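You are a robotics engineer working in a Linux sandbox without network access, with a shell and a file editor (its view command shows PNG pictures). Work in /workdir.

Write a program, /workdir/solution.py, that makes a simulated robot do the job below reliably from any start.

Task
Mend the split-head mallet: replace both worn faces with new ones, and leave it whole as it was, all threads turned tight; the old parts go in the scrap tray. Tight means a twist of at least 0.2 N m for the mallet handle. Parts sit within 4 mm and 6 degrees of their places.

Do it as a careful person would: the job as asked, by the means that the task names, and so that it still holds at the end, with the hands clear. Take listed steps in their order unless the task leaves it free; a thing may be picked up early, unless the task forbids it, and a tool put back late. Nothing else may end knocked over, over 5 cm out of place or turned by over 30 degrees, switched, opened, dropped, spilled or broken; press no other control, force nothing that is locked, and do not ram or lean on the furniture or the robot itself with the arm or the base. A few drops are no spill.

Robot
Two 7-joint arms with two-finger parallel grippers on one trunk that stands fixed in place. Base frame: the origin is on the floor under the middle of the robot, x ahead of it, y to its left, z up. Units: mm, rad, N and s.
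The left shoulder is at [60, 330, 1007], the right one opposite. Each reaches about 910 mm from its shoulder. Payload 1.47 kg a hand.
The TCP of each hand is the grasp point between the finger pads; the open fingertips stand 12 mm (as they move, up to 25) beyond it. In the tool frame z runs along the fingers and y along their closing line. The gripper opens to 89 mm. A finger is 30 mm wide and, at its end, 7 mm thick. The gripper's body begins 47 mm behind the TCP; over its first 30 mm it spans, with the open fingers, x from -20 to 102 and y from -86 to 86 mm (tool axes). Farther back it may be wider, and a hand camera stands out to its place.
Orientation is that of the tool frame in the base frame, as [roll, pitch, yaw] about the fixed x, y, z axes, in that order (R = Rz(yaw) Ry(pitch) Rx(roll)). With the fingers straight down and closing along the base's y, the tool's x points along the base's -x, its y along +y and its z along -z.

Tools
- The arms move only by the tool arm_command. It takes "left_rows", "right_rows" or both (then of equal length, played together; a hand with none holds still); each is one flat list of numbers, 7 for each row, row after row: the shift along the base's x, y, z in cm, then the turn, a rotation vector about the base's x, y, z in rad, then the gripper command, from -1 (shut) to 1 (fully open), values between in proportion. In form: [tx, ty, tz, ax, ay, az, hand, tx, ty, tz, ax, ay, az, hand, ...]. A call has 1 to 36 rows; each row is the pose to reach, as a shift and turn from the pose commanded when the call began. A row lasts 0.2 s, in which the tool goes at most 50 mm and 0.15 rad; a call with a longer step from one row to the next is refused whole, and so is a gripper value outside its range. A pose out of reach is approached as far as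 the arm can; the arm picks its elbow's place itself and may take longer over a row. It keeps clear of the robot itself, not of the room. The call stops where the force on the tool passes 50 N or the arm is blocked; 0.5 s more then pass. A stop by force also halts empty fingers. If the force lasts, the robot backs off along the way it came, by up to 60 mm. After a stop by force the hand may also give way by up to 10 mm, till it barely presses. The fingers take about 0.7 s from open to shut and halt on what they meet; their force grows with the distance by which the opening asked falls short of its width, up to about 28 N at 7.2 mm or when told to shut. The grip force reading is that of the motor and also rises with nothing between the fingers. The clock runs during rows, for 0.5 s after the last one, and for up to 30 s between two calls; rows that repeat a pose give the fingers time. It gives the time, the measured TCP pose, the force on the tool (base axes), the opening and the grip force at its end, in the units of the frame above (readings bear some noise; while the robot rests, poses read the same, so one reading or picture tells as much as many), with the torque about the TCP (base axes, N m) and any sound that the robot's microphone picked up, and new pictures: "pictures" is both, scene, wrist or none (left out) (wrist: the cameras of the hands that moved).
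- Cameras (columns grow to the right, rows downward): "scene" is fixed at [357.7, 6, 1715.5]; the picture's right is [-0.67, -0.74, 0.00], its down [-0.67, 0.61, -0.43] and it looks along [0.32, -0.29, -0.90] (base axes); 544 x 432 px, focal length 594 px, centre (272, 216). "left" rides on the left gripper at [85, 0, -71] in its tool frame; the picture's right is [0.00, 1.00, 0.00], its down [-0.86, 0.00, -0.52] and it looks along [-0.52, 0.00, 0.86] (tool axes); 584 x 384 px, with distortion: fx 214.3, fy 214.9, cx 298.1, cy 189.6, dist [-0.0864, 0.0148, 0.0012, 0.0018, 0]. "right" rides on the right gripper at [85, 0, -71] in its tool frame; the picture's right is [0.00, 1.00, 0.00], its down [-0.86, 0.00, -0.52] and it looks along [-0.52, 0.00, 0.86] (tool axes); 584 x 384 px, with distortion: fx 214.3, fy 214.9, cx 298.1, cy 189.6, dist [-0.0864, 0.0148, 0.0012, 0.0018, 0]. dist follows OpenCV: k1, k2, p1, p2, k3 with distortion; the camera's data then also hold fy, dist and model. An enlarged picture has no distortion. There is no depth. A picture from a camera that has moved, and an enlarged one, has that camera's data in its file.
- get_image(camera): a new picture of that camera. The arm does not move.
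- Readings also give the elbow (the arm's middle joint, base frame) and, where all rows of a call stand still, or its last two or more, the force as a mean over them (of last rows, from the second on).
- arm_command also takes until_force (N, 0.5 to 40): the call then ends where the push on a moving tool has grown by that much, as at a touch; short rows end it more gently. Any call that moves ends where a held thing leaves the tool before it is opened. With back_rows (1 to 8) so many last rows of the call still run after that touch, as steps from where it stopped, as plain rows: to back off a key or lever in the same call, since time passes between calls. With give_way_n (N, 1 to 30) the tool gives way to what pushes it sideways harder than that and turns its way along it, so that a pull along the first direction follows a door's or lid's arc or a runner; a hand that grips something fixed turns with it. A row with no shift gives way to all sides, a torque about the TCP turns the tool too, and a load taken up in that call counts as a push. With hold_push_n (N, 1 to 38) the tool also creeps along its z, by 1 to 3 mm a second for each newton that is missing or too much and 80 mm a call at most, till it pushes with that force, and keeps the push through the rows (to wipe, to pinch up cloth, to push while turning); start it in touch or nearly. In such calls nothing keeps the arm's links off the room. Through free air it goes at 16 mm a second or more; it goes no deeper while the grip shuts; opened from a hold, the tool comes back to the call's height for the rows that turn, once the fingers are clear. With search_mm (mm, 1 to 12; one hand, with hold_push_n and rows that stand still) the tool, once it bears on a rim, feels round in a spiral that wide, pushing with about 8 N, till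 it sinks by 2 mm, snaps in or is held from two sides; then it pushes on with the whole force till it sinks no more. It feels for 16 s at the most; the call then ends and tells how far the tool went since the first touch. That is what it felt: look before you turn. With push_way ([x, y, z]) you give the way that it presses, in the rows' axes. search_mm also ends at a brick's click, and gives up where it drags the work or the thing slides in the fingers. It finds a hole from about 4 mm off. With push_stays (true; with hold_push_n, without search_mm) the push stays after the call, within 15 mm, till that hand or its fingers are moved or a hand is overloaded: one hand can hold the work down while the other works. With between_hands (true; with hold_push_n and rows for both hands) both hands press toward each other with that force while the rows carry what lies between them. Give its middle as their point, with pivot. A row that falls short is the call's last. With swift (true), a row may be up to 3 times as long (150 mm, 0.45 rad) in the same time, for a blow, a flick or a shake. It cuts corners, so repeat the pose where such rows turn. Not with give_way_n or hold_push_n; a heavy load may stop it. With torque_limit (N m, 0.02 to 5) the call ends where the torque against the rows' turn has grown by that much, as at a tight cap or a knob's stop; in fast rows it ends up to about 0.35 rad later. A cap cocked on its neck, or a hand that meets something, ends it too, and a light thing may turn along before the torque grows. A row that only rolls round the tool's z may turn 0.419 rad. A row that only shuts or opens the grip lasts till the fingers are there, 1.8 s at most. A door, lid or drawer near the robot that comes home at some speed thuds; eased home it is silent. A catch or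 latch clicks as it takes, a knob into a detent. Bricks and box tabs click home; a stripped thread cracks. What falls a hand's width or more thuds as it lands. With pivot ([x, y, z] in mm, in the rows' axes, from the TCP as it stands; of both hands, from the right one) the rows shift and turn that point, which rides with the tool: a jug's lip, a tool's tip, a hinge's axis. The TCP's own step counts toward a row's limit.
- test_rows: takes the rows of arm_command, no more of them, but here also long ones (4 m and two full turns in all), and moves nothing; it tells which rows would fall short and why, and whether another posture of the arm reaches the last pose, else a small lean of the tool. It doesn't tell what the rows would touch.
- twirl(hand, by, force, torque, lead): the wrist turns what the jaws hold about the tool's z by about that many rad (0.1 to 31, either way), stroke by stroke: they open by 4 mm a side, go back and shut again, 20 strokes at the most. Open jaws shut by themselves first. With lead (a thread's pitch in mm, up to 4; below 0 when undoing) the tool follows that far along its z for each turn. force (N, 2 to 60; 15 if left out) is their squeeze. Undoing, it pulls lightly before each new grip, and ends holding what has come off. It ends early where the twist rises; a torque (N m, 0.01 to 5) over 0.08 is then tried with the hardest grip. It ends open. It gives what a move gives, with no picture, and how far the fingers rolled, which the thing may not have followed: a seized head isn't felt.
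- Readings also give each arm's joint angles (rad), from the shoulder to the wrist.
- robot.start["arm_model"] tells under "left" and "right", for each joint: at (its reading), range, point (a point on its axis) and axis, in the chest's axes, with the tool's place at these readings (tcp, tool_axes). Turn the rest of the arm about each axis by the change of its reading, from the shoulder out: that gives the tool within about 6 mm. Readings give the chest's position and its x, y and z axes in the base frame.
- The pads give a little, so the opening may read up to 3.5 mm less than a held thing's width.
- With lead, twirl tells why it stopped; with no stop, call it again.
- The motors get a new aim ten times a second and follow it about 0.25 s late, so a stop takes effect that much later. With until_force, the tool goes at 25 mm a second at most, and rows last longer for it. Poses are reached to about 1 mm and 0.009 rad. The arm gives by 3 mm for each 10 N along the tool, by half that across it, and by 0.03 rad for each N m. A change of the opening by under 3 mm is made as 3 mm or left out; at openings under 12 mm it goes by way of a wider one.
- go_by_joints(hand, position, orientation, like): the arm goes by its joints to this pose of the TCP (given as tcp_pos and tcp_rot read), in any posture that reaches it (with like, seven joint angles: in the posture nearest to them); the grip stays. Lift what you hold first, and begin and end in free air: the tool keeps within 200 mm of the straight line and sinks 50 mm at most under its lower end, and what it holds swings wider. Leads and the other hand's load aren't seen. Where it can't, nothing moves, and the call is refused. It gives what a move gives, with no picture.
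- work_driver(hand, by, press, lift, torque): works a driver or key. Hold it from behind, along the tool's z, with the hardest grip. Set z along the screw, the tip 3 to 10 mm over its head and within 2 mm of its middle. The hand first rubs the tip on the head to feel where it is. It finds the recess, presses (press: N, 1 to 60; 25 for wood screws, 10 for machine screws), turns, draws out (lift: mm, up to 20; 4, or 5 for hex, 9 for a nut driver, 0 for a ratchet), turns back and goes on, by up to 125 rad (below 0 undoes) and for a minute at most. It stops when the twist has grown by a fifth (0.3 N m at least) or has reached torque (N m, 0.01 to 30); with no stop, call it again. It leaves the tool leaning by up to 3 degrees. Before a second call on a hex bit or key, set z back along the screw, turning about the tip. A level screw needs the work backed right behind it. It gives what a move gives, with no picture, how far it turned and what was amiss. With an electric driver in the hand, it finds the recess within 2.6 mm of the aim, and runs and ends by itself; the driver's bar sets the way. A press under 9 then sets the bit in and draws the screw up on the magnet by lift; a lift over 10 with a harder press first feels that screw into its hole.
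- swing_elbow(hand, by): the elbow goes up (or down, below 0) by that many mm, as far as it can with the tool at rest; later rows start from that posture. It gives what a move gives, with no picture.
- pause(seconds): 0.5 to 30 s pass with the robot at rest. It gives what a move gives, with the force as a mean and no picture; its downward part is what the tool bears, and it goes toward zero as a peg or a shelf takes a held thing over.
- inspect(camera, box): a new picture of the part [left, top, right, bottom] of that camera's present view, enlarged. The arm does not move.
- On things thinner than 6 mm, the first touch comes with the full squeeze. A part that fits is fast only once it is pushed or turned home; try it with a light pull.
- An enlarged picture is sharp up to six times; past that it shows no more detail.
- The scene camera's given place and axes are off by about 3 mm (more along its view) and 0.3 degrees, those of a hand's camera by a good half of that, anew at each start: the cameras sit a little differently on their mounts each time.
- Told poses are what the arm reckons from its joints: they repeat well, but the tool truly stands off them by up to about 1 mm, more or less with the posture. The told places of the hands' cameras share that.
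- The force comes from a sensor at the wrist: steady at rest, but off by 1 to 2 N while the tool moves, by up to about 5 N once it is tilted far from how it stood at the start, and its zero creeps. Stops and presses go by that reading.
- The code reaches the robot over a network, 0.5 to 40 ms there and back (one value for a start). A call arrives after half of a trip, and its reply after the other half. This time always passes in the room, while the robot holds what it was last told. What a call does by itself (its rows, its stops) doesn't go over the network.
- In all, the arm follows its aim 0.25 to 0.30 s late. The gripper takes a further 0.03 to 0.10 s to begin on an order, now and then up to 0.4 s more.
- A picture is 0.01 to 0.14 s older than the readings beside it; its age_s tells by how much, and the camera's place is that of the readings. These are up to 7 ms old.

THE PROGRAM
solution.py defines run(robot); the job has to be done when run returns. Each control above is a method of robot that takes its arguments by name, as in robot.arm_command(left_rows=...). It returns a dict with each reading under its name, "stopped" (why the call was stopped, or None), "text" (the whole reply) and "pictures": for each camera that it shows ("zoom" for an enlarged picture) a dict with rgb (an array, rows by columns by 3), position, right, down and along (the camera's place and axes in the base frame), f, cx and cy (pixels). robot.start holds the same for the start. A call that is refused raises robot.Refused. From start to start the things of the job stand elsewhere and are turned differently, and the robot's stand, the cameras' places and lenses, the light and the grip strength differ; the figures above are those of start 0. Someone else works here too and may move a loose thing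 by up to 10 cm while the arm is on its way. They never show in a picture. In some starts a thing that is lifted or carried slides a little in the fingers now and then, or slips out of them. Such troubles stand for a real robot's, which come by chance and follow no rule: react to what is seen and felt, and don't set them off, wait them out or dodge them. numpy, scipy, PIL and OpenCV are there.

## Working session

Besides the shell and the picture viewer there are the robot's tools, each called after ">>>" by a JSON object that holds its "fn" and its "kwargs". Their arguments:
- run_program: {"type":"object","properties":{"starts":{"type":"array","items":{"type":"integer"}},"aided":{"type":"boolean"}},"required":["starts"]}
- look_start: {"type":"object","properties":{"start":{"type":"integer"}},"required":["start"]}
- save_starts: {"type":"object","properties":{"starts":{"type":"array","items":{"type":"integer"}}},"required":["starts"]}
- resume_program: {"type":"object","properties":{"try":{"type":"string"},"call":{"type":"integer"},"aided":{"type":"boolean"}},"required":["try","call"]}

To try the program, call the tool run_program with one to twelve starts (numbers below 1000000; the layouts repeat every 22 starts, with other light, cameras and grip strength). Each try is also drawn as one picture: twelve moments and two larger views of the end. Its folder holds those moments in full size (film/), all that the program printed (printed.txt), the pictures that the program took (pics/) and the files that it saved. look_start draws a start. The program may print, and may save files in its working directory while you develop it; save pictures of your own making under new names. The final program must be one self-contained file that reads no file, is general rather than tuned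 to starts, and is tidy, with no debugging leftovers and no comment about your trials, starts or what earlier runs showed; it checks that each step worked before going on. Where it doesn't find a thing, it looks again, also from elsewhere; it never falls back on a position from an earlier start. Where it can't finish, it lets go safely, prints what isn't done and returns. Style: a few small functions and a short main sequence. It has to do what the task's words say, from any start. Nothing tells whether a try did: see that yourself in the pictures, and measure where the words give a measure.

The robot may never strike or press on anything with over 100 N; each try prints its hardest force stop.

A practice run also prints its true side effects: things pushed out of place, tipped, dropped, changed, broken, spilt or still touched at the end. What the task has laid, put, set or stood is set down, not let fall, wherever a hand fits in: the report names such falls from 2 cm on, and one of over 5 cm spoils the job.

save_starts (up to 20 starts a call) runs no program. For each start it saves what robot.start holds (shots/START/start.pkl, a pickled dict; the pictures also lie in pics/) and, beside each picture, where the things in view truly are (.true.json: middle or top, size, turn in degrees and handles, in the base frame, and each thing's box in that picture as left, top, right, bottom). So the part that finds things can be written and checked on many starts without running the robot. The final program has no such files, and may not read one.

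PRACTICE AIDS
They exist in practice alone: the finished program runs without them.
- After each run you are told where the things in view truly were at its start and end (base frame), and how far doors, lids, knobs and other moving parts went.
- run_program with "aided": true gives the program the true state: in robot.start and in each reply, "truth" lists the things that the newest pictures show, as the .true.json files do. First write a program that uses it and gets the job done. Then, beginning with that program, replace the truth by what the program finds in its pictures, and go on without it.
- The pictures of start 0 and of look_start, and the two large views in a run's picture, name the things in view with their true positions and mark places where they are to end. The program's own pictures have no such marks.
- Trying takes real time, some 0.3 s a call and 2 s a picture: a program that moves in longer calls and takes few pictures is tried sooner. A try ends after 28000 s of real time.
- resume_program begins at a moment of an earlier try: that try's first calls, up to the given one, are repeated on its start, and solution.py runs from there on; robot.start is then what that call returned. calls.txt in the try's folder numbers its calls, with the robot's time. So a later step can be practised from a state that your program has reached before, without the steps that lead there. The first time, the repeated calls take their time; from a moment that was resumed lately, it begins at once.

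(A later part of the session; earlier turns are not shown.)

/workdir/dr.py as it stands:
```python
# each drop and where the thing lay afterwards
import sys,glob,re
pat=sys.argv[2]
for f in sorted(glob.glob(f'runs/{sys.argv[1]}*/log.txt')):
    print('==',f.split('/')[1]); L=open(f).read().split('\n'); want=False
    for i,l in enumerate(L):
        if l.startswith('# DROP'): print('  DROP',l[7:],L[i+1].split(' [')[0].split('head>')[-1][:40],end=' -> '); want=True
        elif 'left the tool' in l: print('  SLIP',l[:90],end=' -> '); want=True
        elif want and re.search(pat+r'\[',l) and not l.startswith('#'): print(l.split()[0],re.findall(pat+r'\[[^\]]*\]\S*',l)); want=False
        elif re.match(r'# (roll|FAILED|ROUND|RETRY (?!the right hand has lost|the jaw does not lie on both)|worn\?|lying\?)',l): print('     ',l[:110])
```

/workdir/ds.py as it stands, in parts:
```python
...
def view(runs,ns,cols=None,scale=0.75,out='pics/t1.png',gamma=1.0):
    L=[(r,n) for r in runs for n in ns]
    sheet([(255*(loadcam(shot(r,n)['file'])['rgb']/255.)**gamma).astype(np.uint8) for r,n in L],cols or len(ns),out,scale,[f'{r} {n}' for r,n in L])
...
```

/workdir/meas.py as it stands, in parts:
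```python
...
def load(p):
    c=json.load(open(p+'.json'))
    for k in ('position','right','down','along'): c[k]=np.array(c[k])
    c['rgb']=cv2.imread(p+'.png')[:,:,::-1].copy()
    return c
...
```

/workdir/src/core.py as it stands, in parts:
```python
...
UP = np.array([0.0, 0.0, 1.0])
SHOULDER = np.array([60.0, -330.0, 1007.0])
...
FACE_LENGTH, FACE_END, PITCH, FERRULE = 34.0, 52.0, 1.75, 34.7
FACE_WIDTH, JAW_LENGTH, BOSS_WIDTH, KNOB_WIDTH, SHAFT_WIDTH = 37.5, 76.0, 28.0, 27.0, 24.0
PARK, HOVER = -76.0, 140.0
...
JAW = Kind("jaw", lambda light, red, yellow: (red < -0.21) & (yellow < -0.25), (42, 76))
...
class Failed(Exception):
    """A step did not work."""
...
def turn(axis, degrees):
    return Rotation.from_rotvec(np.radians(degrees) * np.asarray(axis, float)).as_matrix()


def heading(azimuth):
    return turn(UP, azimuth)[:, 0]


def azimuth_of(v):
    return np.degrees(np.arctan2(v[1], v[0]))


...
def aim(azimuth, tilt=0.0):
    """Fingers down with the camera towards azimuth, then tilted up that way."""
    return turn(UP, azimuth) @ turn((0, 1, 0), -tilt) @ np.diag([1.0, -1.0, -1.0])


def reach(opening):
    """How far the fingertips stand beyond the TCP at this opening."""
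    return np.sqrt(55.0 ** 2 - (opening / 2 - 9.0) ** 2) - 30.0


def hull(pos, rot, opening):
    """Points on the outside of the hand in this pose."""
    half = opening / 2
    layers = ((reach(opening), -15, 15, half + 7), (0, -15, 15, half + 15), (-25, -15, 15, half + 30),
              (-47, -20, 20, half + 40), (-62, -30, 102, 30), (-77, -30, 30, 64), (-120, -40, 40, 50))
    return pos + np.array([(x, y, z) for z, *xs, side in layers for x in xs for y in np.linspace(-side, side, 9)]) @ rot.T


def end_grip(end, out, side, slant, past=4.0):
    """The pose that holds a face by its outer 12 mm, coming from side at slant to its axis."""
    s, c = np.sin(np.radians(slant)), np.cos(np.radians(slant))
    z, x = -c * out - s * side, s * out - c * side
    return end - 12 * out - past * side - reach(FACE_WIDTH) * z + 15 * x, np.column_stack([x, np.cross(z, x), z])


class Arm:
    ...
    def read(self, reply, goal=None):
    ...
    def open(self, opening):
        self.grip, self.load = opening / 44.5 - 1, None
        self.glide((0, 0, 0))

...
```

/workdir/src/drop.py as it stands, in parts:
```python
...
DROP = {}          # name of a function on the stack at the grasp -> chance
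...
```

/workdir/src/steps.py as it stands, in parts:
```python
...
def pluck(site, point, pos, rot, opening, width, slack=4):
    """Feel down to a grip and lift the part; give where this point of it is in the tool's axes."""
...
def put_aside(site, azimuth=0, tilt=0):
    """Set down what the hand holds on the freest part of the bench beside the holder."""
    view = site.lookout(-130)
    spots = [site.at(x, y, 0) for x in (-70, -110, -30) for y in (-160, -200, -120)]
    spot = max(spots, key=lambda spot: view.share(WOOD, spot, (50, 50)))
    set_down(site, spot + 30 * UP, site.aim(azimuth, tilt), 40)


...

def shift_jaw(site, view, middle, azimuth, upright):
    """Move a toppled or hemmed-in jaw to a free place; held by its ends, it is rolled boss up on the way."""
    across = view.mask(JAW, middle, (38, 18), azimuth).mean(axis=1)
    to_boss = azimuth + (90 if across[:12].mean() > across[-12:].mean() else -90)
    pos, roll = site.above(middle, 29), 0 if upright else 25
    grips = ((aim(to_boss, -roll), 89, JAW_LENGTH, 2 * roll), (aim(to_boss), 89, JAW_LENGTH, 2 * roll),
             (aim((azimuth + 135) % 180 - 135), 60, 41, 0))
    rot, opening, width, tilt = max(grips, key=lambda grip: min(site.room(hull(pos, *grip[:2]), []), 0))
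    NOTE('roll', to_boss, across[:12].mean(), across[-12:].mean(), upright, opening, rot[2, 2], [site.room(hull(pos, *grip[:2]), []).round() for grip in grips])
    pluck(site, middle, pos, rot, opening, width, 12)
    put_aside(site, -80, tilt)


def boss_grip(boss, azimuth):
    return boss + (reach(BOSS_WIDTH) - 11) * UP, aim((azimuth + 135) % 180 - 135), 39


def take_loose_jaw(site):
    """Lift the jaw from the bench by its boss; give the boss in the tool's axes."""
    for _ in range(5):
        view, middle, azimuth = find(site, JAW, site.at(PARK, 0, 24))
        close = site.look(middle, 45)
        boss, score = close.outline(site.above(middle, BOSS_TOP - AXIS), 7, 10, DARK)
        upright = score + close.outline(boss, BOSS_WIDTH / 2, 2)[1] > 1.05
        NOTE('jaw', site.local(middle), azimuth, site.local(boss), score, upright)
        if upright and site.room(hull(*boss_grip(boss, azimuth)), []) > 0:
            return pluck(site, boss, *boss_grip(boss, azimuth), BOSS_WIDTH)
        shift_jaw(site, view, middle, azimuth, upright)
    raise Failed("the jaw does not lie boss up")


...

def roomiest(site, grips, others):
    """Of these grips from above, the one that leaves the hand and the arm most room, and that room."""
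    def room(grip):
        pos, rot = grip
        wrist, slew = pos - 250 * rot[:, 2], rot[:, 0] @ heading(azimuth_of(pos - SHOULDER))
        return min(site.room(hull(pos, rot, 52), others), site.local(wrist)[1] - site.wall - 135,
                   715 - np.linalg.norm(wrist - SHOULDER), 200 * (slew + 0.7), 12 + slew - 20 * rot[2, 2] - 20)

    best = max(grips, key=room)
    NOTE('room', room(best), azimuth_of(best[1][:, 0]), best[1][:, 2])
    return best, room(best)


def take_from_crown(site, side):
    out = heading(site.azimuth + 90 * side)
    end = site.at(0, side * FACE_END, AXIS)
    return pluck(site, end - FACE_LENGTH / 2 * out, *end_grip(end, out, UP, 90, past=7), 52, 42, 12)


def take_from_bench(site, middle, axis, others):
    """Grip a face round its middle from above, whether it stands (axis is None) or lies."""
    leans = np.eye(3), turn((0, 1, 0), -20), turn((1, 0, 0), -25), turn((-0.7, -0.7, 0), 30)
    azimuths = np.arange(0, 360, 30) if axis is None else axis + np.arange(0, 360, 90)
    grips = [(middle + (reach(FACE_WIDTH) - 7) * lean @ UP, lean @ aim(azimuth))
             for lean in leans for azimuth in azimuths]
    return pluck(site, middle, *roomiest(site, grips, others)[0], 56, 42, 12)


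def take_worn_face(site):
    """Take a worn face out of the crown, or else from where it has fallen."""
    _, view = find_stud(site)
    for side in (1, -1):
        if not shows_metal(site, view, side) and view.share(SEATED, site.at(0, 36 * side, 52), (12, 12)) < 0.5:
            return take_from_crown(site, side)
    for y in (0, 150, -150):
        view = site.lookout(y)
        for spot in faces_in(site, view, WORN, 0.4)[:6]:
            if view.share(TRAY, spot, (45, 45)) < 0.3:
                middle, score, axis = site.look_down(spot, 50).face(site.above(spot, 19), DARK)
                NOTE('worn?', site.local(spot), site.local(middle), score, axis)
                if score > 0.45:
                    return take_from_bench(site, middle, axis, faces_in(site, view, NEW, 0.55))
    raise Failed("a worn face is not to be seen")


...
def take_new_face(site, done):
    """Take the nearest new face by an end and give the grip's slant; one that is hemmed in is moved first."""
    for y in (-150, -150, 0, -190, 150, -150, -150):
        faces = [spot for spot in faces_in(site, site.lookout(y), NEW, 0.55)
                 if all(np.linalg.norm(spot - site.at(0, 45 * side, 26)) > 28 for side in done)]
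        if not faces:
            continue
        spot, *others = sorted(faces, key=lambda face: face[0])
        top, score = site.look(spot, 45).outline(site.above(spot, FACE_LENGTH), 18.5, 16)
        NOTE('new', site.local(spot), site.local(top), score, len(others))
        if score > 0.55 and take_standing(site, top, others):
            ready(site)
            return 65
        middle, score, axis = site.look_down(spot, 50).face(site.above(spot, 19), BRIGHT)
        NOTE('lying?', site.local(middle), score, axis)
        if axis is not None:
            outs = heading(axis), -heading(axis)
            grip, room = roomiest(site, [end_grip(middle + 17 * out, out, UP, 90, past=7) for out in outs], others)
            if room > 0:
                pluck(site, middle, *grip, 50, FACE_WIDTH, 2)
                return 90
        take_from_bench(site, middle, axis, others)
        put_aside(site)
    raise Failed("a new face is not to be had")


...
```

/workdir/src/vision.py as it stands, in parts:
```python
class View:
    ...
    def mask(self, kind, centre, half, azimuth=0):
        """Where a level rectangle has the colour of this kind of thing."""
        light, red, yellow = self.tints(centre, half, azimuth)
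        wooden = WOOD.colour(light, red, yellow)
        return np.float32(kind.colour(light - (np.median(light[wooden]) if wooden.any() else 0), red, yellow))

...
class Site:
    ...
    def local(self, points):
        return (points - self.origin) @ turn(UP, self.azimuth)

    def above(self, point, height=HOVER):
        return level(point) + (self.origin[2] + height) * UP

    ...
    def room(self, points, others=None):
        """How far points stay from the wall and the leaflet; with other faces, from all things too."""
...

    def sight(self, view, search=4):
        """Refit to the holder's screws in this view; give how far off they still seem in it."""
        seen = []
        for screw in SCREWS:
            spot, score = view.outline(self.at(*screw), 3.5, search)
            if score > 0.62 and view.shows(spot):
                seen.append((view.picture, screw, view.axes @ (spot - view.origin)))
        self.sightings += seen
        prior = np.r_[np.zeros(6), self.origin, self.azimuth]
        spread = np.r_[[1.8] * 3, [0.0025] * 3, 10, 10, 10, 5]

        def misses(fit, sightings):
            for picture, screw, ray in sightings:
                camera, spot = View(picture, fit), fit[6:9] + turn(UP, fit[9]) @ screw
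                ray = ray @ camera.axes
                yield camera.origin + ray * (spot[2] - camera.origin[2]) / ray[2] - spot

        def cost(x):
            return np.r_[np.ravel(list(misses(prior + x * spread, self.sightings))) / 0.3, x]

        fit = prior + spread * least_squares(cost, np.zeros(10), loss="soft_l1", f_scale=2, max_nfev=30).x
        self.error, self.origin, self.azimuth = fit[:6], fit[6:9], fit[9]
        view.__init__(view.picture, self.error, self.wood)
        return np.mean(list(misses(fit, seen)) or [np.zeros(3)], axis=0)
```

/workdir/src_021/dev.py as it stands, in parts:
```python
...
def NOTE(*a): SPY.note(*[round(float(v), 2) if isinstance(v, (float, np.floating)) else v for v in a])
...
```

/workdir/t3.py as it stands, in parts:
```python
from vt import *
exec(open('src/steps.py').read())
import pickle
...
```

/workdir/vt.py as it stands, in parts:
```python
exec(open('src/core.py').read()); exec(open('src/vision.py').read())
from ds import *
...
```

>>> {"fn": "run_program", "kwargs": {"starts": [103,104,105,106,107,108], "aided": true}}

```text
start 103: the program ran to its end; ended at 849 s after 492 calls; force stops 0; side effects: sm jaw on the floor; sm handle is still touched; picture: runs/026_start103/film.png
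truly, at the start (base frame, mm): new face middle [803.0, -429.0, 757.0], turned 45.0 degrees; new face middle [663.0, -405.0, 757.0], turned -19.0 degrees; mallet jaw middle [705.0, -130.0, 793.0], turned -90.0 degrees; mallet handle middle [705.0, -130.0, 917.0], turned -90.0 degrees; worn face middle [705.0, -95.0, 776.0], turned -177.0 degrees; worn face middle [705.0, -165.0, 776.0], turned -165.0 degrees; scrap top [608.0, 60.0, 744.0], turned -90.0 degrees; scrap tray middle [608.0, 60.0, 753.0], turned -90.0 degrees
truly, at the end (base frame, mm): new face middle [803.0, -429.0, 757.0], turned 45.0 degrees; new face middle [663.0, -408.0, 757.0], turned -19.0 degrees; mallet jaw middle [305.0, 3.0, 19.0], turned 153.0 degrees; mallet handle middle [592.0, 308.0, 927.0], turned -16.0 degrees; worn face middle [706.0, -94.0, 776.0], turned 1.0 degrees; worn face middle [706.0, -166.0, 776.0], turned 0.0 degrees; scrap top [608.0, 60.0, 744.0], turned -90.0 degrees; nail set middle [684.0, 216.0, 756.0], turned -90.0 degrees; green curved claw hammer middle [690.0, 314.0, 751.0], turned -90.0 degrees; mallet crown middle [706.0, -130.0, 787.0], turned -90.0 degrees; yellow tack hammer middle [678.0, 448.0, 748.0], turned -90.0 degrees; mallet leaflet middle [843.0, -173.0, 890.0], turned -90.0 degrees; hammer peg middle [622.0, 561.0, 782.0], turned -90.0 degrees; hammer peg middle [664.0, 561.0, 782.0], turned -90.0 degrees; scrap tray middle [608.0, 60.0, 753.0], turned -90.0 degrees; hammer peg middle [706.0, 561.0, 782.0], turned -90.0 degrees
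FAILED the right hand has lost its part

start 104: the program ran to its end; ended at 498 s after 323 calls; force stops 0; side effects: sm jaw on the floor; sm handle is still touched; picture: runs/026_start104/film.png
truly, at the start (base frame, mm): new face middle [835.0, -383.0, 757.0], turned 126.0 degrees; new face middle [759.0, -368.0, 757.0], turned -4.0 degrees; mallet jaw middle [705.0, -130.0, 793.0], turned -90.0 degrees; mallet handle middle [705.0, -130.0, 917.0], turned -90.0 degrees; worn face middle [705.0, -95.0, 776.0], turned -177.0 degrees; worn face middle [705.0, -165.0, 776.0], turned -165.0 degrees; scrap top [660.0, 47.0, 744.0], turned -11.0 degrees
truly, at the end (base frame, mm): new face middle [835.0, -383.0, 757.0], turned 126.0 degrees; new face middle [759.0, -368.0, 757.0], turned -4.0 degrees; mallet jaw middle [501.0, -381.0, 16.0], turned 99.0 degrees; mallet handle middle [588.0, 306.0, 934.0], turned -16.0 degrees; worn face middle [704.0, -94.0, 776.0], turned 1.0 degrees; worn face middle [704.0, -167.0, 776.0], turned -180.0 degrees; scrap top [660.0, 47.0, 744.0], turned -11.0 degrees; nail set middle [684.0, 216.0, 756.0], turned -90.0 degrees; green curved claw hammer middle [690.0, 314.0, 751.0], turned -90.0 degrees; mallet crown middle [704.0, -130.0, 787.0], turned -90.0 degrees; yellow tack hammer middle [678.0, 448.0, 748.0], turned -90.0 degrees; hammer peg middle [622.0, 561.0, 782.0], turned -90.0 degrees; mallet leaflet middle [848.0, -122.0, 890.0], turned -90.0 degrees; hammer peg middle [664.0, 561.0, 782.0], turned -90.0 degrees; hammer peg middle [706.0, 561.0, 782.0], turned -90.0 degrees; scrap tray middle [660.0, 47.0, 753.0], turned -11.0 degrees
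FAILED the jaw is not to be seen

start 105: the program ran to its end; ended at 588 s after 389 calls; force stops 0; side effects: sm handle is still touched; picture: runs/026_start105/film.png
truly, at the start (base frame, mm): new face middle [614.0, -359.0, 757.0], turned -70.0 degrees; new face middle [740.0, -408.0, 757.0], turned -11.0 degrees; mallet jaw middle [705.0, -130.0, 793.0], turned -90.0 degrees; mallet handle middle [705.0, -130.0, 917.0], turned -90.0 degrees; worn face middle [705.0, -95.0, 776.0], turned -177.0 degrees; worn face middle [705.0, -165.0, 776.0], turned -165.0 degrees; scrap top [679.0, 42.0, 744.0], turned -66.0 degrees; scrap tray middle [679.0, 42.0, 753.0], turned -66.0 degrees
truly, at the end (base frame, mm): new face middle [614.0, -359.0, 757.0], turned -70.0 degrees; new face middle [740.0, -408.0, 757.0], turned -11.0 degrees; mallet jaw middle [679.0, -250.0, 759.0], turned -80.0 degrees; mallet handle middle [589.0, 305.0, 930.0], turned -7.0 degrees; worn face middle [704.0, -95.0, 776.0], turned 1.0 degrees; worn face middle [706.0, -166.0, 776.0], turned -179.0 degrees; scrap top [679.0, 42.0, 744.0], turned -66.0 degrees; nail set middle [684.0, 216.0, 756.0], turned -90.0 degrees; green curved claw hammer middle [690.0, 314.0, 751.0], turned -90.0 degrees; mallet crown middle [705.0, -130.0, 787.0], turned -89.0 degrees; yellow tack hammer middle [678.0, 448.0, 748.0], turned -90.0 degrees; mallet leaflet middle [836.0, -154.0, 890.0], turned -90.0 degrees; hammer peg middle [622.0, 561.0, 782.0], turned -90.0 degrees; hammer peg middle [664.0, 561.0, 782.0], turned -90.0 degrees; hammer peg middle [706.0, 561.0, 782.0], turned -90.0 degrees; scrap tray middle [679.0, 42.0, 753.0], turned -66.0 degrees
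FAILED the right arm did not get to [ 677. -250.  879.]

start 106: the program ran to its end; ended at 1021 s after 608 calls; force stops 0; side effects: sm handle is still touched; picture: runs/026_start106/film.png
truly, at the start (base frame, mm): new face middle [601.0, -361.0, 757.0], turned -149.0 degrees; new face middle [657.0, -227.0, 757.0], turned 148.0 degrees; mallet jaw middle [705.0, -130.0, 793.0], turned -90.0 degrees; mallet handle middle [705.0, -130.0, 917.0], turned -90.0 degrees; worn face middle [705.0, -95.0, 776.0], turned -177.0 degrees; worn face middle [705.0, -165.0, 776.0], turned -165.0 degrees; scrap top [632.0, 62.0, 744.0], turned -106.0 degrees
truly, at the end (base frame, mm): new face middle [601.0, -361.0, 757.0], turned -149.0 degrees; new face middle [657.0, -227.0, 757.0], turned 148.0 degrees; mallet jaw middle [670.0, -331.0, 759.0], turned 100.0 degrees; mallet handle middle [591.0, 299.0, 931.0], turned -14.0 degrees; worn face middle [708.0, -16.0, 757.0], turned -92.0 degrees; worn face middle [706.0, -166.0, 776.0], turned 0.0 degrees; scrap top [632.0, 62.0, 744.0], turned -106.0 degrees; nail set middle [684.0, 216.0, 756.0], turned -90.0 degrees; green curved claw hammer middle [690.0, 314.0, 751.0], turned -90.0 degrees; mallet crown middle [706.0, -130.0, 787.0], turned -90.0 degrees; yellow tack hammer middle [678.0, 448.0, 748.0], turned -90.0 degrees; mallet leaflet middle [822.0, -100.0, 890.0], turned -90.0 degrees; scrap tray middle [632.0, 62.0, 753.0], turned -106.0 degrees; hammer peg middle [622.0, 561.0, 782.0], turned -90.0 degrees; hammer peg middle [664.0, 561.0, 782.0], turned -90.0 degrees; hammer peg middle [706.0, 561.0, 782.0], turned -90.0 degrees
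FAILED the right arm did not get to [ 669. -331.  879.] stopped in row 6 (right hand): the arm was blocked (forearm on something outside); the commanded pose is now the measured one

start 107: the program ran to its end; ended at 615 s after 391 calls; force stops 0; side effects: sm jaw on the floor; sm handle is still touched; picture: runs/026_start107/film.png
truly, at the start (base frame, mm): new face middle [717.0, -343.0, 757.0], turned -141.0 degrees; new face middle [622.0, -268.0, 757.0], turned 177.0 degrees; mallet jaw middle [705.0, -180.0, 793.0], turned -90.0 degrees; mallet handle middle [705.0, -180.0, 917.0], turned -90.0 degrees; worn face middle [705.0, -145.0, 776.0], turned -177.0 degrees; worn face middle [705.0, -215.0, 776.0], turned -165.0 degrees; scrap top [648.0, -8.0, 744.0], turned -125.0 degrees; scrap tray middle [648.0, -8.0, 753.0], turned -125.0 degrees
truly, at the end (base frame, mm): new face middle [717.0, -343.0, 757.0], turned -141.0 degrees; new face middle [622.0, -268.0, 757.0], turned 177.0 degrees; mallet handle middle [591.0, 257.0, 932.0], turned -14.0 degrees; worn face middle [705.0, -145.0, 776.0], turned 180.0 degrees; worn face middle [705.0, -216.0, 776.0], turned 0.0 degrees; scrap top [648.0, -8.0, 744.0], turned -125.0 degrees; nail set middle [684.0, 166.0, 756.0], turned -90.0 degrees; green curved claw hammer middle [690.0, 264.0, 751.0], turned -90.0 degrees; mallet crown middle [705.0, -180.0, 787.0], turned -90.0 degrees; yellow tack hammer middle [678.0, 398.0, 748.0], turned -90.0 degrees; hammer peg middle [622.0, 511.0, 782.0], turned -90.0 degrees; mallet leaflet middle [825.0, -140.0, 890.0], turned -91.0 degrees; hammer peg middle [664.0, 511.0, 782.0], turned -90.0 degrees; hammer peg middle [706.0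, 511.0, 782.0], turned -90.0 degrees; scrap tray middle [648.0, -8.0, 753.0], turned -125.0 degrees; hammer peg middle [748.0, 511.0, 782.0], turned -90.0 degrees
FAILED the jaw is not to be seen

start 108: the program ran to its end; ended at 802 s after 503 calls; force stops 0; side effects: sm handle is still touched; picture: runs/026_start108/film.png
truly, at the start (base frame, mm): new face middle [642.0, -210.0, 757.0], turned 51.0 degrees; new face middle [732.0, -286.0, 757.0], turned 45.0 degrees; mallet jaw middle [705.0, -130.0, 793.0], turned -90.0 degrees; mallet handle middle [705.0, -130.0, 917.0], turned -90.0 degrees; worn face middle [705.0, -95.0, 776.0], turned -177.0 degrees; worn face middle [705.0, -165.0, 776.0], turned -165.0 degrees; scrap top [700.0, 57.0, 744.0], turned -88.0 degrees
truly, at the end (base frame, mm): new face middle [642.0, -210.0, 757.0], turned 51.0 degrees; new face middle [767.0, -269.0, 757.0], turned 61.0 degrees; mallet jaw middle [704.0, -131.0, 793.0], turned -90.0 degrees; mallet handle middle [589.0, 305.0, 929.0], turned -16.0 degrees; worn face middle [705.0, -95.0, 776.0], turned 0.0 degrees; worn face middle [705.0, -166.0, 776.0], turned 179.0 degrees; scrap top [700.0, 57.0, 744.0], turned -88.0 degrees; nail set middle [684.0, 216.0, 756.0], turned -90.0 degrees; green curved claw hammer middle [690.0, 314.0, 751.0], turned -90.0 degrees; mallet crown middle [705.0, -130.0, 787.0], turned -90.0 degrees; yellow tack hammer middle [678.0, 448.0, 748.0], turned -90.0 degrees; hammer peg middle [622.0, 561.0, 782.0], turned -90.0 degrees; hammer peg middle [664.0, 561.0, 782.0], turned -90.0 degrees; hammer peg middle [706.0, 561.0, 782.0], turned -90.0 degrees; scrap tray middle [700.0, 57.0, 753.0],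 turned -88.0 degrees; mallet leaflet middle [838.0, -45.0, 890.0], turned -92.0 degrees
FAILED the jaw does not lie on both faces
```

```bash
cd /workdir; python dr.py 026 jaw | uniq | cut -c1-170
```

```text
== 026_start103
  DROP 1 3 [ 680.49 -129.05  879.07] park_jaw>set_down>travel>move>_gl -> 102 ['jaw[630, -131, 757]/-93/0']
  DROP 2 3 [ 654.87 -129.16  879.05] park_jaw>set_down>travel>move>_gl -> 165 ['jaw[584, -135, 762]/-68/109']
      # roll 21.8 0.27 0.93 False 60 -1.0 [np.float64(-5.0), np.float64(-6.0), np.float64(11.0)]
  SLIP 182 399s r renew_head>renew_head>park_jaw>take_loose_jaw>shift_jaw>pluck>move>_gl [584.6,  -> 187 ['jaw[616, -133, 760]/-141/113']
      # roll 142.03 0.52 0.35 False 60 -1.0 [np.float64(-2.0), np.float64(-4.0), np.float64(4.0)]
      # roll 178.92 0.59 0.36 False 89 -0.91 [np.float64(57.0), np.float64(63.0), np.float64(59.0)]
      # RETRY the right arm did not get to [ 671. -332.  879.] stopped in row 6 (right hand): the arm was blocked (f
      # roll 179.01 0.61 0.33 False 89 -0.91 [np.float64(57.0), np.float64(62.0), np.float64(59.0)]
      # RETRY the right arm did not get to [ 673. -329.  879.] stopped in row 3 (right hand): the arm was blocked (f
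  SLIP 264 523s r run>renew_head>renew_head>put_aside>set_down>move>_gl [675.3, -288.9, 811.9] az ->       # ROUND the right hand has lost its part
267 ['jaw[748, -312, 759]/110/109']
      # roll 198.8 0.48 0.3 False 89 -0.91 [np.float64(21.0), np.float64(23.0), np.float64(-2.0)]
  DROP 0 14 [ 637.8  -294.34  879.05] park_jaw>set_down>travel>move>_gl -> 325 ['jaw[640, -294, 757]/-173/0']
  DROP 8 9 [ 630.1  -125.9   869.49] fit_jaw>take_loose_jaw>pluck>move>_gl -> 371 ['jaw[629, -132, 757]/90/0']
  SLIP 384 696s r renew_head>renew_head>park_jaw>take_loose_jaw>pluck>move>_gl [628.7, -130.3, 84 ->   DROP 8 9 [ 629.4  -130.6   869.47] park_jaw>take_loose_jaw>pluck>mo
  DROP 8 9 [ 631.1  -130.    869.48] park_jaw>take_loose_jaw>pluck>move>_gl ->   SLIP 422 750s r run>renew_head>renew_head>park_jaw>take_loose_jaw>pluck>move>_gl [631.0, 
  DROP 2 3 [ 654.82 -129.19  879.02] park_jaw>set_down>travel>move>_gl ->       # FAILED the right hand has lost its part
490 ['jaw[305, 3, 19]/153/109']
== 026_start104
  DROP 0 3 [ 704.66 -131.28  879.72] park_jaw>set_down>travel>move>_gl -> 60 ['jaw[501, -381, 16]/99/180']
      # RETRY the jaw is not to be seen
      # ROUND the jaw is not to be seen
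      # RETRY the jaw is not to be seen
      # FAILED the jaw is not to be seen
== 026_start105
  DROP 8 10 [ 627.09 -130.74  860.85] fit_jaw>take_loose_jaw>pluck>move>_gl ->   SLIP 72 232s r run>renew_head>renew_head>fit_jaw>take_loose_jaw>pluck>move>_gl [627.0, -1
  DROP 8 9 [ 628.3  -131.6   869.96] park_jaw>take_loose_jaw>pluck>move>_gl -> 99 ['jaw[629, -142, 757]/-92/0']
  DROP 8 9 [ 628.2  -142.7   869.94] park_jaw>take_loose_jaw>pluck>move>_gl -> 119 ['jaw[629, -140, 758]/-100/3']
  DROP 8 9 [ 629.1  -140.9   869.94] park_jaw>take_loose_jaw>pluck>move>_gl -> 141 ['jaw[558, -130, 760]/-93/103']
      # roll -3.18 0.27 0.94 False 60 -1.0 [np.float64(-4.0), np.float64(-4.0), np.float64(26.0)]
      # roll 9.69 0.27 0.9 False 89 -0.91 [np.float64(1.0), np.float64(6.0), np.float64(37.0)]
      # RETRY the right arm did not get to [ 677. -250.  879.] 
      # roll 9.95 0.27 0.9 False 89 -0.91 [np.float64(1.0), np.float64(6.0), np.float64(37.0)]
      # RETRY the right arm did not get to [ 677. -250.  880.] 
      # roll 9.87 0.28 0.9 False 89 -0.91 [np.float64(1.0), np.float64(6.0), np.float64(37.0)]
      # RETRY the right arm did not get to [ 677. -250.  880.] 
      # ROUND the right arm did not get to [ 677. -250.  880.] 
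      # roll 10.3 0.27 0.91 False 89 -0.91 [np.float64(1.0), np.float64(6.0), np.float64(36.0)]
      # RETRY the right arm did not get to [ 678. -250.  880.] 
      # roll 9.69 0.28 0.9 False 89 -0.91 [np.float64(1.0), np.float64(6.0), np.float64(37.0)]
      # RETRY the right arm did not get to [ 677. -250.  880.] 
      # roll 9.87 0.28 0.9 False 89 -0.91 [np.float64(1.0), np.float64(6.0), np.float64(37.0)]
      # RETRY the right arm did not get to [ 678. -250.  880.] 
      # roll 9.93 0.28 0.91 False 89 -0.91 [np.float64(1.0), np.float64(6.0), np.float64(37.0)]
      # RETRY the right arm did not get to [ 677. -250.  880.] 
      # roll 9.87 0.28 0.9 False 89 -0.91 [np.float64(1.0), np.float64(6.0), np.float64(37.0)]
      # RETRY the right arm did not get to [ 677. -250.  879.] 
      # roll 9.87 0.27 0.9 False 89 -0.91 [np.float64(1.0), np.float64(6.0), np.float64(37.0)]
      # RETRY the right arm did not get to [ 677. -250.  879.] 
      # roll 9.87 0.27 0.91 False 89 -0.91 [np.float64(1.0), np.float64(6.0), np.float64(37.0)]
      # RETRY the right arm did not get to [ 677. -250.  879.] 
      # FAILED the right arm did not get to [ 677. -250.  879.] 
== 026_start106
  DROP 5 6 [ 704.24 -131.26  869.99] park_jaw>pluck>move>_gl -> 74 ['jaw[628, -129, 757]/-90/0']
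  DROP 1 3 [ 678.9  -131.24  879.45] park_jaw>set_down>travel>move>_gl -> 113 ['jaw[606, -136, 760]/99/116']
      # roll 189.78 0.61 0.59 False 60 -1.0 [np.float64(-6.0), np.float64(-5.0), np.float64(13.0)]
      # roll 10.78 0.26 0.91 False 89 -1.0 [np.float64(-6.0), np.float64(21.0), np.float64(49.0)]
  DROP 9 10 [ 670.74 -324.49  870.17] park_jaw>take_loose_jaw>pluck>move>_gl -> 207 ['jaw[668, -308, 757]/9/0']
  DROP 1 3 [ 653.24 -131.56  882.18] fit_jaw>move>_gl -> 254 ['jaw[560, -136, 760]/-94/103']
      # roll -3.58 0.26 0.94 False 60 -1.0 [np.float64(-4.0), np.float64(-4.0), np.float64(19.0)]
      # roll 9.87 0.25 0.9 False 89 -1.0 [np.float64(-5.0), np.float64(23.0), np.float64(50.0)]
  DROP 8 10 [ 626.11 -129.48  860.87] fit_jaw>take_loose_jaw>pluck>move>_gl ->       # ROUND the right hand has lost its part
394 ['jaw[597, -128, 760]/90/103']
      # roll 176.93 0.72 0.29 False 60 -1.0 [np.float64(-6.0), np.float64(-5.0), np.float64(17.0)]
      # roll 188.33 0.56 0.32 False 89 -0.91 [np.float64(62.0), np.float64(64.0), np.float64(56.0)]
      # RETRY the right arm did not get to [ 669. -331.  879.] stopped in row 6 (right hand): the arm was blocked (f
      # roll 187.39 0.57 0.31 False 89 -0.91 [np.float64(62.0), np.float64(64.0), np.float64(56.0)]
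      # RETRY the right arm did not get to [ 669. -331.  879.] stopped in row 6 (right hand): the arm was blocked (f
      # roll 183.43 0.62 0.33 False 89 -0.91 [np.float64(58.0), np.float64(62.0), np.float64(57.0)]
      # RETRY the right arm did not get to [ 669. -331.  879.] stopped in row 6 (right hand): the arm was blocked (f
      # roll 188.3 0.57 0.3 False 89 -0.91 [np.float64(62.0), np.float64(64.0), np.float64(56.0)]
      # RETRY the right arm did not get to [ 669. -331.  879.] stopped in row 6 (right hand): the arm was blocked (f
      # roll 189.13 0.55 0.3 False 89 -0.91 [np.float64(62.0), np.float64(64.0), np.float64(55.0)]
      # RETRY the right arm did not get to [ 670. -331.  879.] stopped in row 6 (right hand): the arm was blocked (f
      # roll 187.25 0.59 0.31 False 89 -0.91 [np.float64(61.0), np.float64(63.0), np.float64(56.0)]
      # RETRY the right arm did not get to [ 669. -331.  879.] stopped in row 6 (right hand): the arm was blocked (f
      # roll 187.77 0.58 0.31 False 89 -0.91 [np.float64(61.0), np.float64(64.0), np.float64(56.0)]
      # RETRY the right arm did not get to [ 669. -331.  879.] stopped in row 6 (right hand): the arm was blocked (f
      # FAILED the right arm did not get to [ 669. -331.  879.] stopped in row 6 (right hand): the arm was blocked (
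== 026_start107
  DROP 1 3 [ 678.86 -180.83  879.62] park_jaw>set_down>travel>move>_gl -> 100 ['jaw[606, -180, 759]/-86/6']
  DROP 2 3 [ 653.58 -180.73  879.65] park_jaw>set_down>travel>move>_gl -> 161 ['jaw[348, -152, 38]/-161/90']
      # RETRY the jaw is not to be seen
      # ROUND the jaw is not to be seen
      # RETRY the jaw is not to be seen
      # FAILED the jaw is not to be seen
== 026_start108
  DROP 2 3 [ 653.22 -130.53  879.  ] park_jaw>set_down>travel>move>_gl -> 60 ['jaw[546, -146, 756]/1/180']
      # roll 91.33 0.98 0.94 False 89 -0.91 [np.float64(9.0), np.float64(13.0), np.float64(-3.0)]
      # roll -79.88 0.24 0.9 False 89 -0.91 [np.float64(30.0), np.float64(47.0), np.float64(75.0)]
      # RETRY the right arm did not get to [ 635. -342.  879.] stopped in row 12 (right hand): the arm was blocked (
      # roll -79.38 0.24 0.91 False 89 -0.91 [np.float64(30.0), np.float64(46.0), np.float64(75.0)]
  SLIP 125 307s r park_jaw>take_loose_jaw>shift_jaw>put_aside>lookout>travel>move>_gl [600.0, -27 -> 130 ['jaw[709, -316, 759]/-138/109']
      # roll 141.07 0.63 0.29 False 89 -0.91 [np.float64(30.0), np.float64(31.0), np.float64(60.0)]
  SLIP 154 346s r renew_head>renew_head>park_jaw>take_loose_jaw>shift_jaw>pluck>move>_gl [706.5,  -> 159 ['jaw[645, -299, 756]/-157/180']
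      # roll 113.63 0.96 0.91 False 89 -0.91 [np.float64(5.0), np.float64(54.0), np.float64(42.0)]
      # RETRY the right hand has not gripped its part
      # roll 97.13 0.96 0.91 False 89 -0.91 [np.float64(10.0), np.float64(47.0), np.float64(32.0)]
      # roll -79.7 0.22 0.9 False 89 -0.91 [np.float64(29.0), np.float64(46.0), np.float64(74.0)]
      # RETRY the right arm did not get to [ 636. -343.  879.] stopped in row 12 (right hand): the arm was blocked (
      # roll -79.88 0.23 0.9 False 89 -0.91 [np.float64(29.0), np.float64(46.0), np.float64(74.0)]
      # RETRY the right arm did not get to [ 636. -343.  808.] stopped in row 3 (right hand): the arm was blocked; t
      # ROUND the right arm did not get to [ 636. -343.  808.] stopped in row 3 (right hand): the arm was blocked; t
      # roll -79.59 0.25 0.91 False 89 -0.91 [np.float64(29.0), np.float64(45.0), np.float64(74.0)]
  DROP 9 10 [ 634.39 -336.29  869.87] park_jaw>take_loose_jaw>pluck>move>_gl -> 315 ['jaw[635, -336, 757]/11/0']
  DROP 9 10 [ 633.46 -336.26  869.89] park_jaw>take_loose_jaw>pluck>move>_gl -> 342 ['jaw[643, -328, 757]/8/0']
  DROP 9 10 [ 641.61 -327.9   869.88] park_jaw>take_loose_jaw>pluck>move>_gl -> 366 ['jaw[640, -320, 757]/1/0']
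  DROP 9 10 [ 637.83 -319.81  869.87] park_jaw>take_loose_jaw>pluck>move>_gl -> 416 ['jaw[628, -132, 757]/-90/0']
  DROP 0 3 [ 626.75 -132.14  879.2 ] fit_jaw>move>_gl -> 435 ['jaw[635, -130, 757]/-90/0']
  DROP 8 9 [ 633.9  -130.2   869.69] park_jaw>take_loose_jaw>pluck>move>_gl -> 456 ['jaw[634, -130, 757]/-90/0']
      # FAILED the jaw does not lie on both faces
```

```bash
cd /workdir && grep -n "forearm" -B16 runs/026_start106/log.txt | head -17 | sed 's/run>//;s/renew_head>//g;s/take_loose_jaw>//;s/park_jaw>//;s/F \[[^]]*\]//' | grep -v "rest\|inspect" | cut -c1-170; cat > t5.py <<'E'
import json,glob,re,numpy as np
for f in sorted(glob.glob('runs/*/calls.jsonl')):
    C=[json.loads(l) for l in open(f)]; tg=None; L=open(f.replace('calls.jsonl','log.txt')).read().split('\n')
    forced=set()
    for i,l in enumerate(L):
        if l.startswith('# DROP'): n=int(L[i+1].split()[0]); forced|={n,n+1,n+2}
    o=[];k=0
    for c in C:
        if 'grasp' in c['by'] and 'time_s' in c: tg=c['time_s']; z0=c[c['hand']+'_tcp_pos'][2]; k+=1
        if 'left the tool' in (c.get('stopped') or '') and c['n'] not in forced:
            o.append((k,round(c['time_s']-(tg or 0),1),round(c[c['hand']+'_tcp_pos'][2]-z0)))
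    if o: print(f.split('/')[1],k,o)
E
python t5.py
```

```text
490-430 786s r find>spots>lookout>travel>move>_gl [589.0, -280.7, 1009.8] az0  o 42.8 q [0.1, -0.1, 0.0, 2.2, -0.1, 0.6, 0.2] 
492-432 get_image r spots>lookout>look
493-433 788s r find>look_down>travel>move>_gl [605.2, -333.4, 883.5] az-0  o 42.8 q [0.0, 0.2, -0.0, 2.1, 0.0, 0.5, -0.0] 
498-# jaw [ -33.99 -200.21   24.  ] 98.33 [ -39.61 -208.34   33.  ] 0.18 False
499-# roll 188.33 0.56 0.32 False 89 -0.91 [np.float64(62.0), np.float64(64.0), np.float64(56.0)]
500-438 792s r shift_jaw>pluck>open>_gl [605.2, -333.1, 883.6] az-0  o 88.9 q [0.0, 0.2, -0.0, 2.1, 0.0, 0.5, -0.0] 
501-439 794s r shift_jaw>pluck>travel>move>_gl [633.3, -131.8, 900.0] az-0  o 88.9 q [0.3, 0.5, 0.1, 1.5, -0.0, 1.1, 0.4] 
502-440 800s r shift_jaw>pluck>travel>swing>_gl [633.6, -131.1, 900.1] az-171  o 88.9 q [-0.1, 0.6, 0.6, 1.5, -0.4, 1.1, -2.7] 
503-441 802s r shift_jaw>pluck>travel>move>_gl [660.2, -279.1, 884.5] az-171  o 88.6 q [-0.5, 0.4, 0.6, 2.0, -0.4, 0.5, -3.0] mething outside); the commanded pose is now 
504:# RETRY the right arm did not get to [ 669. -331.  879.] stopped in row 6 (right hand): the arm was blocked (forearm on something outside); the commanded pose is now 
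018_start44 3 [(3, 3.6, 55)]
018_start55 4 [(4, 1.4, 47)]
021_start62 7 [(7, 2.1, 101)]
021_start64 4 [(4, 4.3, 92)]
021_start75 6 [(6, 4.7, 186)]
021_start76 4 [(4, 1.4, 50)]
022_start80 3 [(3, 4.1, 21)]
024_start94 3 [(3, 3.3, 57)]
025_start101 13 [(12, 1.4, 48)]
025_start94 13 [(10, 1.3, 38), (11, 1.5, 49)]
025_start99 13 [(12, 1.8, 58)]
026_start103 21 [(9, 2.7, 99), (11, 11.8, 37), (16, 1.4, 49)]
026_start108 19 [(5, 5.5, 211), (6, 2.8, 98)]
```

```bash
cd /workdir && python - <<'E'
p='src/steps.py'; s=open(p).read()
# roomiest moves up and serves all grips from above
a=s.index('def roomiest'); b=s.index('def take_from_crown'); s=s[:a]+s[b:]
a=s.index('def shift_jaw'); b=s.index('def boss_grip')
s=s[:a]+'''def shift_jaw(site, view, middle, azimuth, upright):
    """Move a toppled or hemmed-in jaw to a free place; held by its ends, it is rolled boss up on the way."""
    across = view.mask(JAW, middle, (38, 18), azimuth).mean(axis=1)
    to_boss = azimuth + (90 if across[:12].mean() > across[-12:].mean() else -90)
    ways = ((0, 89, JAW_LENGTH, -80, 0 if upright else 60), (180, 89, JAW_LENGTH, -80, 0),
            (90, 60, JAW_WIDTH, 0, 0), (-90, 60, JAW_WIDTH, 0, 0))
    grips = [(site.above(middle, 29), aim(to_boss + angle), *rest) for angle, *rest in ways]
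    *grip, width, azimuth, tilt = max(grips, key=lambda grip: min(site.grip_room(*grip[:3]), 0))
    NOTE('roll', to_boss, across[:12].mean(), across[-12:].mean(), upright, width, tilt, [round(site.grip_room(*grip[:3])) for grip in grips])
    pluck(site, middle, *grip, width, 12)
    put_aside(site, azimuth, tilt)


'''+s[b:]
s=s.replace("if upright and site.room(hull(*boss_grip(boss, azimuth)), []) > 0:","if upright and site.grip_room(*boss_grip(boss, azimuth)) > 0:")
a=s.index('    leans = np.eye(3)'); b=s.index('def take_worn_face')
s=s[:a]+'''    leans = np.eye(3), turn((0, 1, 0), -20), turn((1, 0, 0), -25), turn((-0.7, -0.7, 0), 30)
    azimuths = np.arange(0, 360, 30) if axis is None else axis + np.arange(0, 360, 90)
    grips = [(middle + (reach(FACE_WIDTH) - 7) * lean @ UP, lean @ aim(azimuth), 56)
             for lean in leans for azimuth in azimuths]
    grip = max(grips, key=lambda grip: min(site.grip_room(*grip, others), 8))
    NOTE('room', site.grip_room(*grip, others), azimuth_of(grip[1][:, 0]), grip[1][:, 2])
    return pluck(site, middle, *grip, 42, 12)


'''+s[b:]
a=s.index('            outs = heading(axis)'); b=s.index('        take_from_bench(site, middle, axis, others)\n        put_aside')
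s=s[:a]+'''            for out in (heading(axis), -heading(axis)):
                grip = *end_grip(middle + FACE_LENGTH / 2 * out, out, UP, 90, past=7), 50
                if site.grip_room(*grip, others) > 0:
                    pluck(site, middle, *grip, FACE_WIDTH, 2)
                    return 90
'''+s[b:]
open(p,'w').write(s)
p='src/vision.py'; s=open(p).read()
s=s.replace('''    def sight(''','''    def grip_room(self, pos, rot, opening, others=()):
        """The least room that a grip from above leaves: round the hand, at the wall, in reach and in the wrist."""
        wrist, slew = pos - 250 * rot[:, 2], rot[:, 0] @ heading(azimuth_of(pos - SHOULDER))
        return min(self.room(hull(pos, rot, opening), others), self.local(wrist)[1] - self.wall - 135,
                   715 - np.linalg.norm(wrist - SHOULDER), 200 * (slew + 0.7))

    def sight(''')
open(p,'w').write(s)
p='src/core.py'; s=open(p).read()
s=s.replace("FACE_WIDTH, JAW_LENGTH, BOSS_WIDTH, KNOB_WIDTH, SHAFT_WIDTH = 37.5, 76.0, 28.0, 27.0, 24.0","FACE_WIDTH, JAW_LENGTH, JAW_WIDTH, BOSS_WIDTH, KNOB_WIDTH, SHAFT_WIDTH = 37.5, 76.0, 41.0, 28.0, 27.0, 24.0")
open(p,'w').write(s)
E
grep -n "roomiest" src/steps.py; cat > src/x5.py <<'E'

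DROP.update(take_from_crown=0.8, take_standing=0.6, most=3)
_rh = renew_head
def renew_head(site):
    _rh(site); raise Failed('all done')
E
cat src/core.py src/vision.py src/steps.py src/dev.py src/drop.py src/x5.py > solution.py; python -c "
import pickle;L=pickle.load(open('pics/lay.pkl','rb'));print(type(L)); print(L[0] if not isinstance(L,dict) else list(L.items())[0])"
```

```text
<class 'dict'>
(0, (np.float64(-230.0), [(np.float64(646.0), np.float64(-349.0)), (np.float64(729.0), np.float64(-348.0))]))
```

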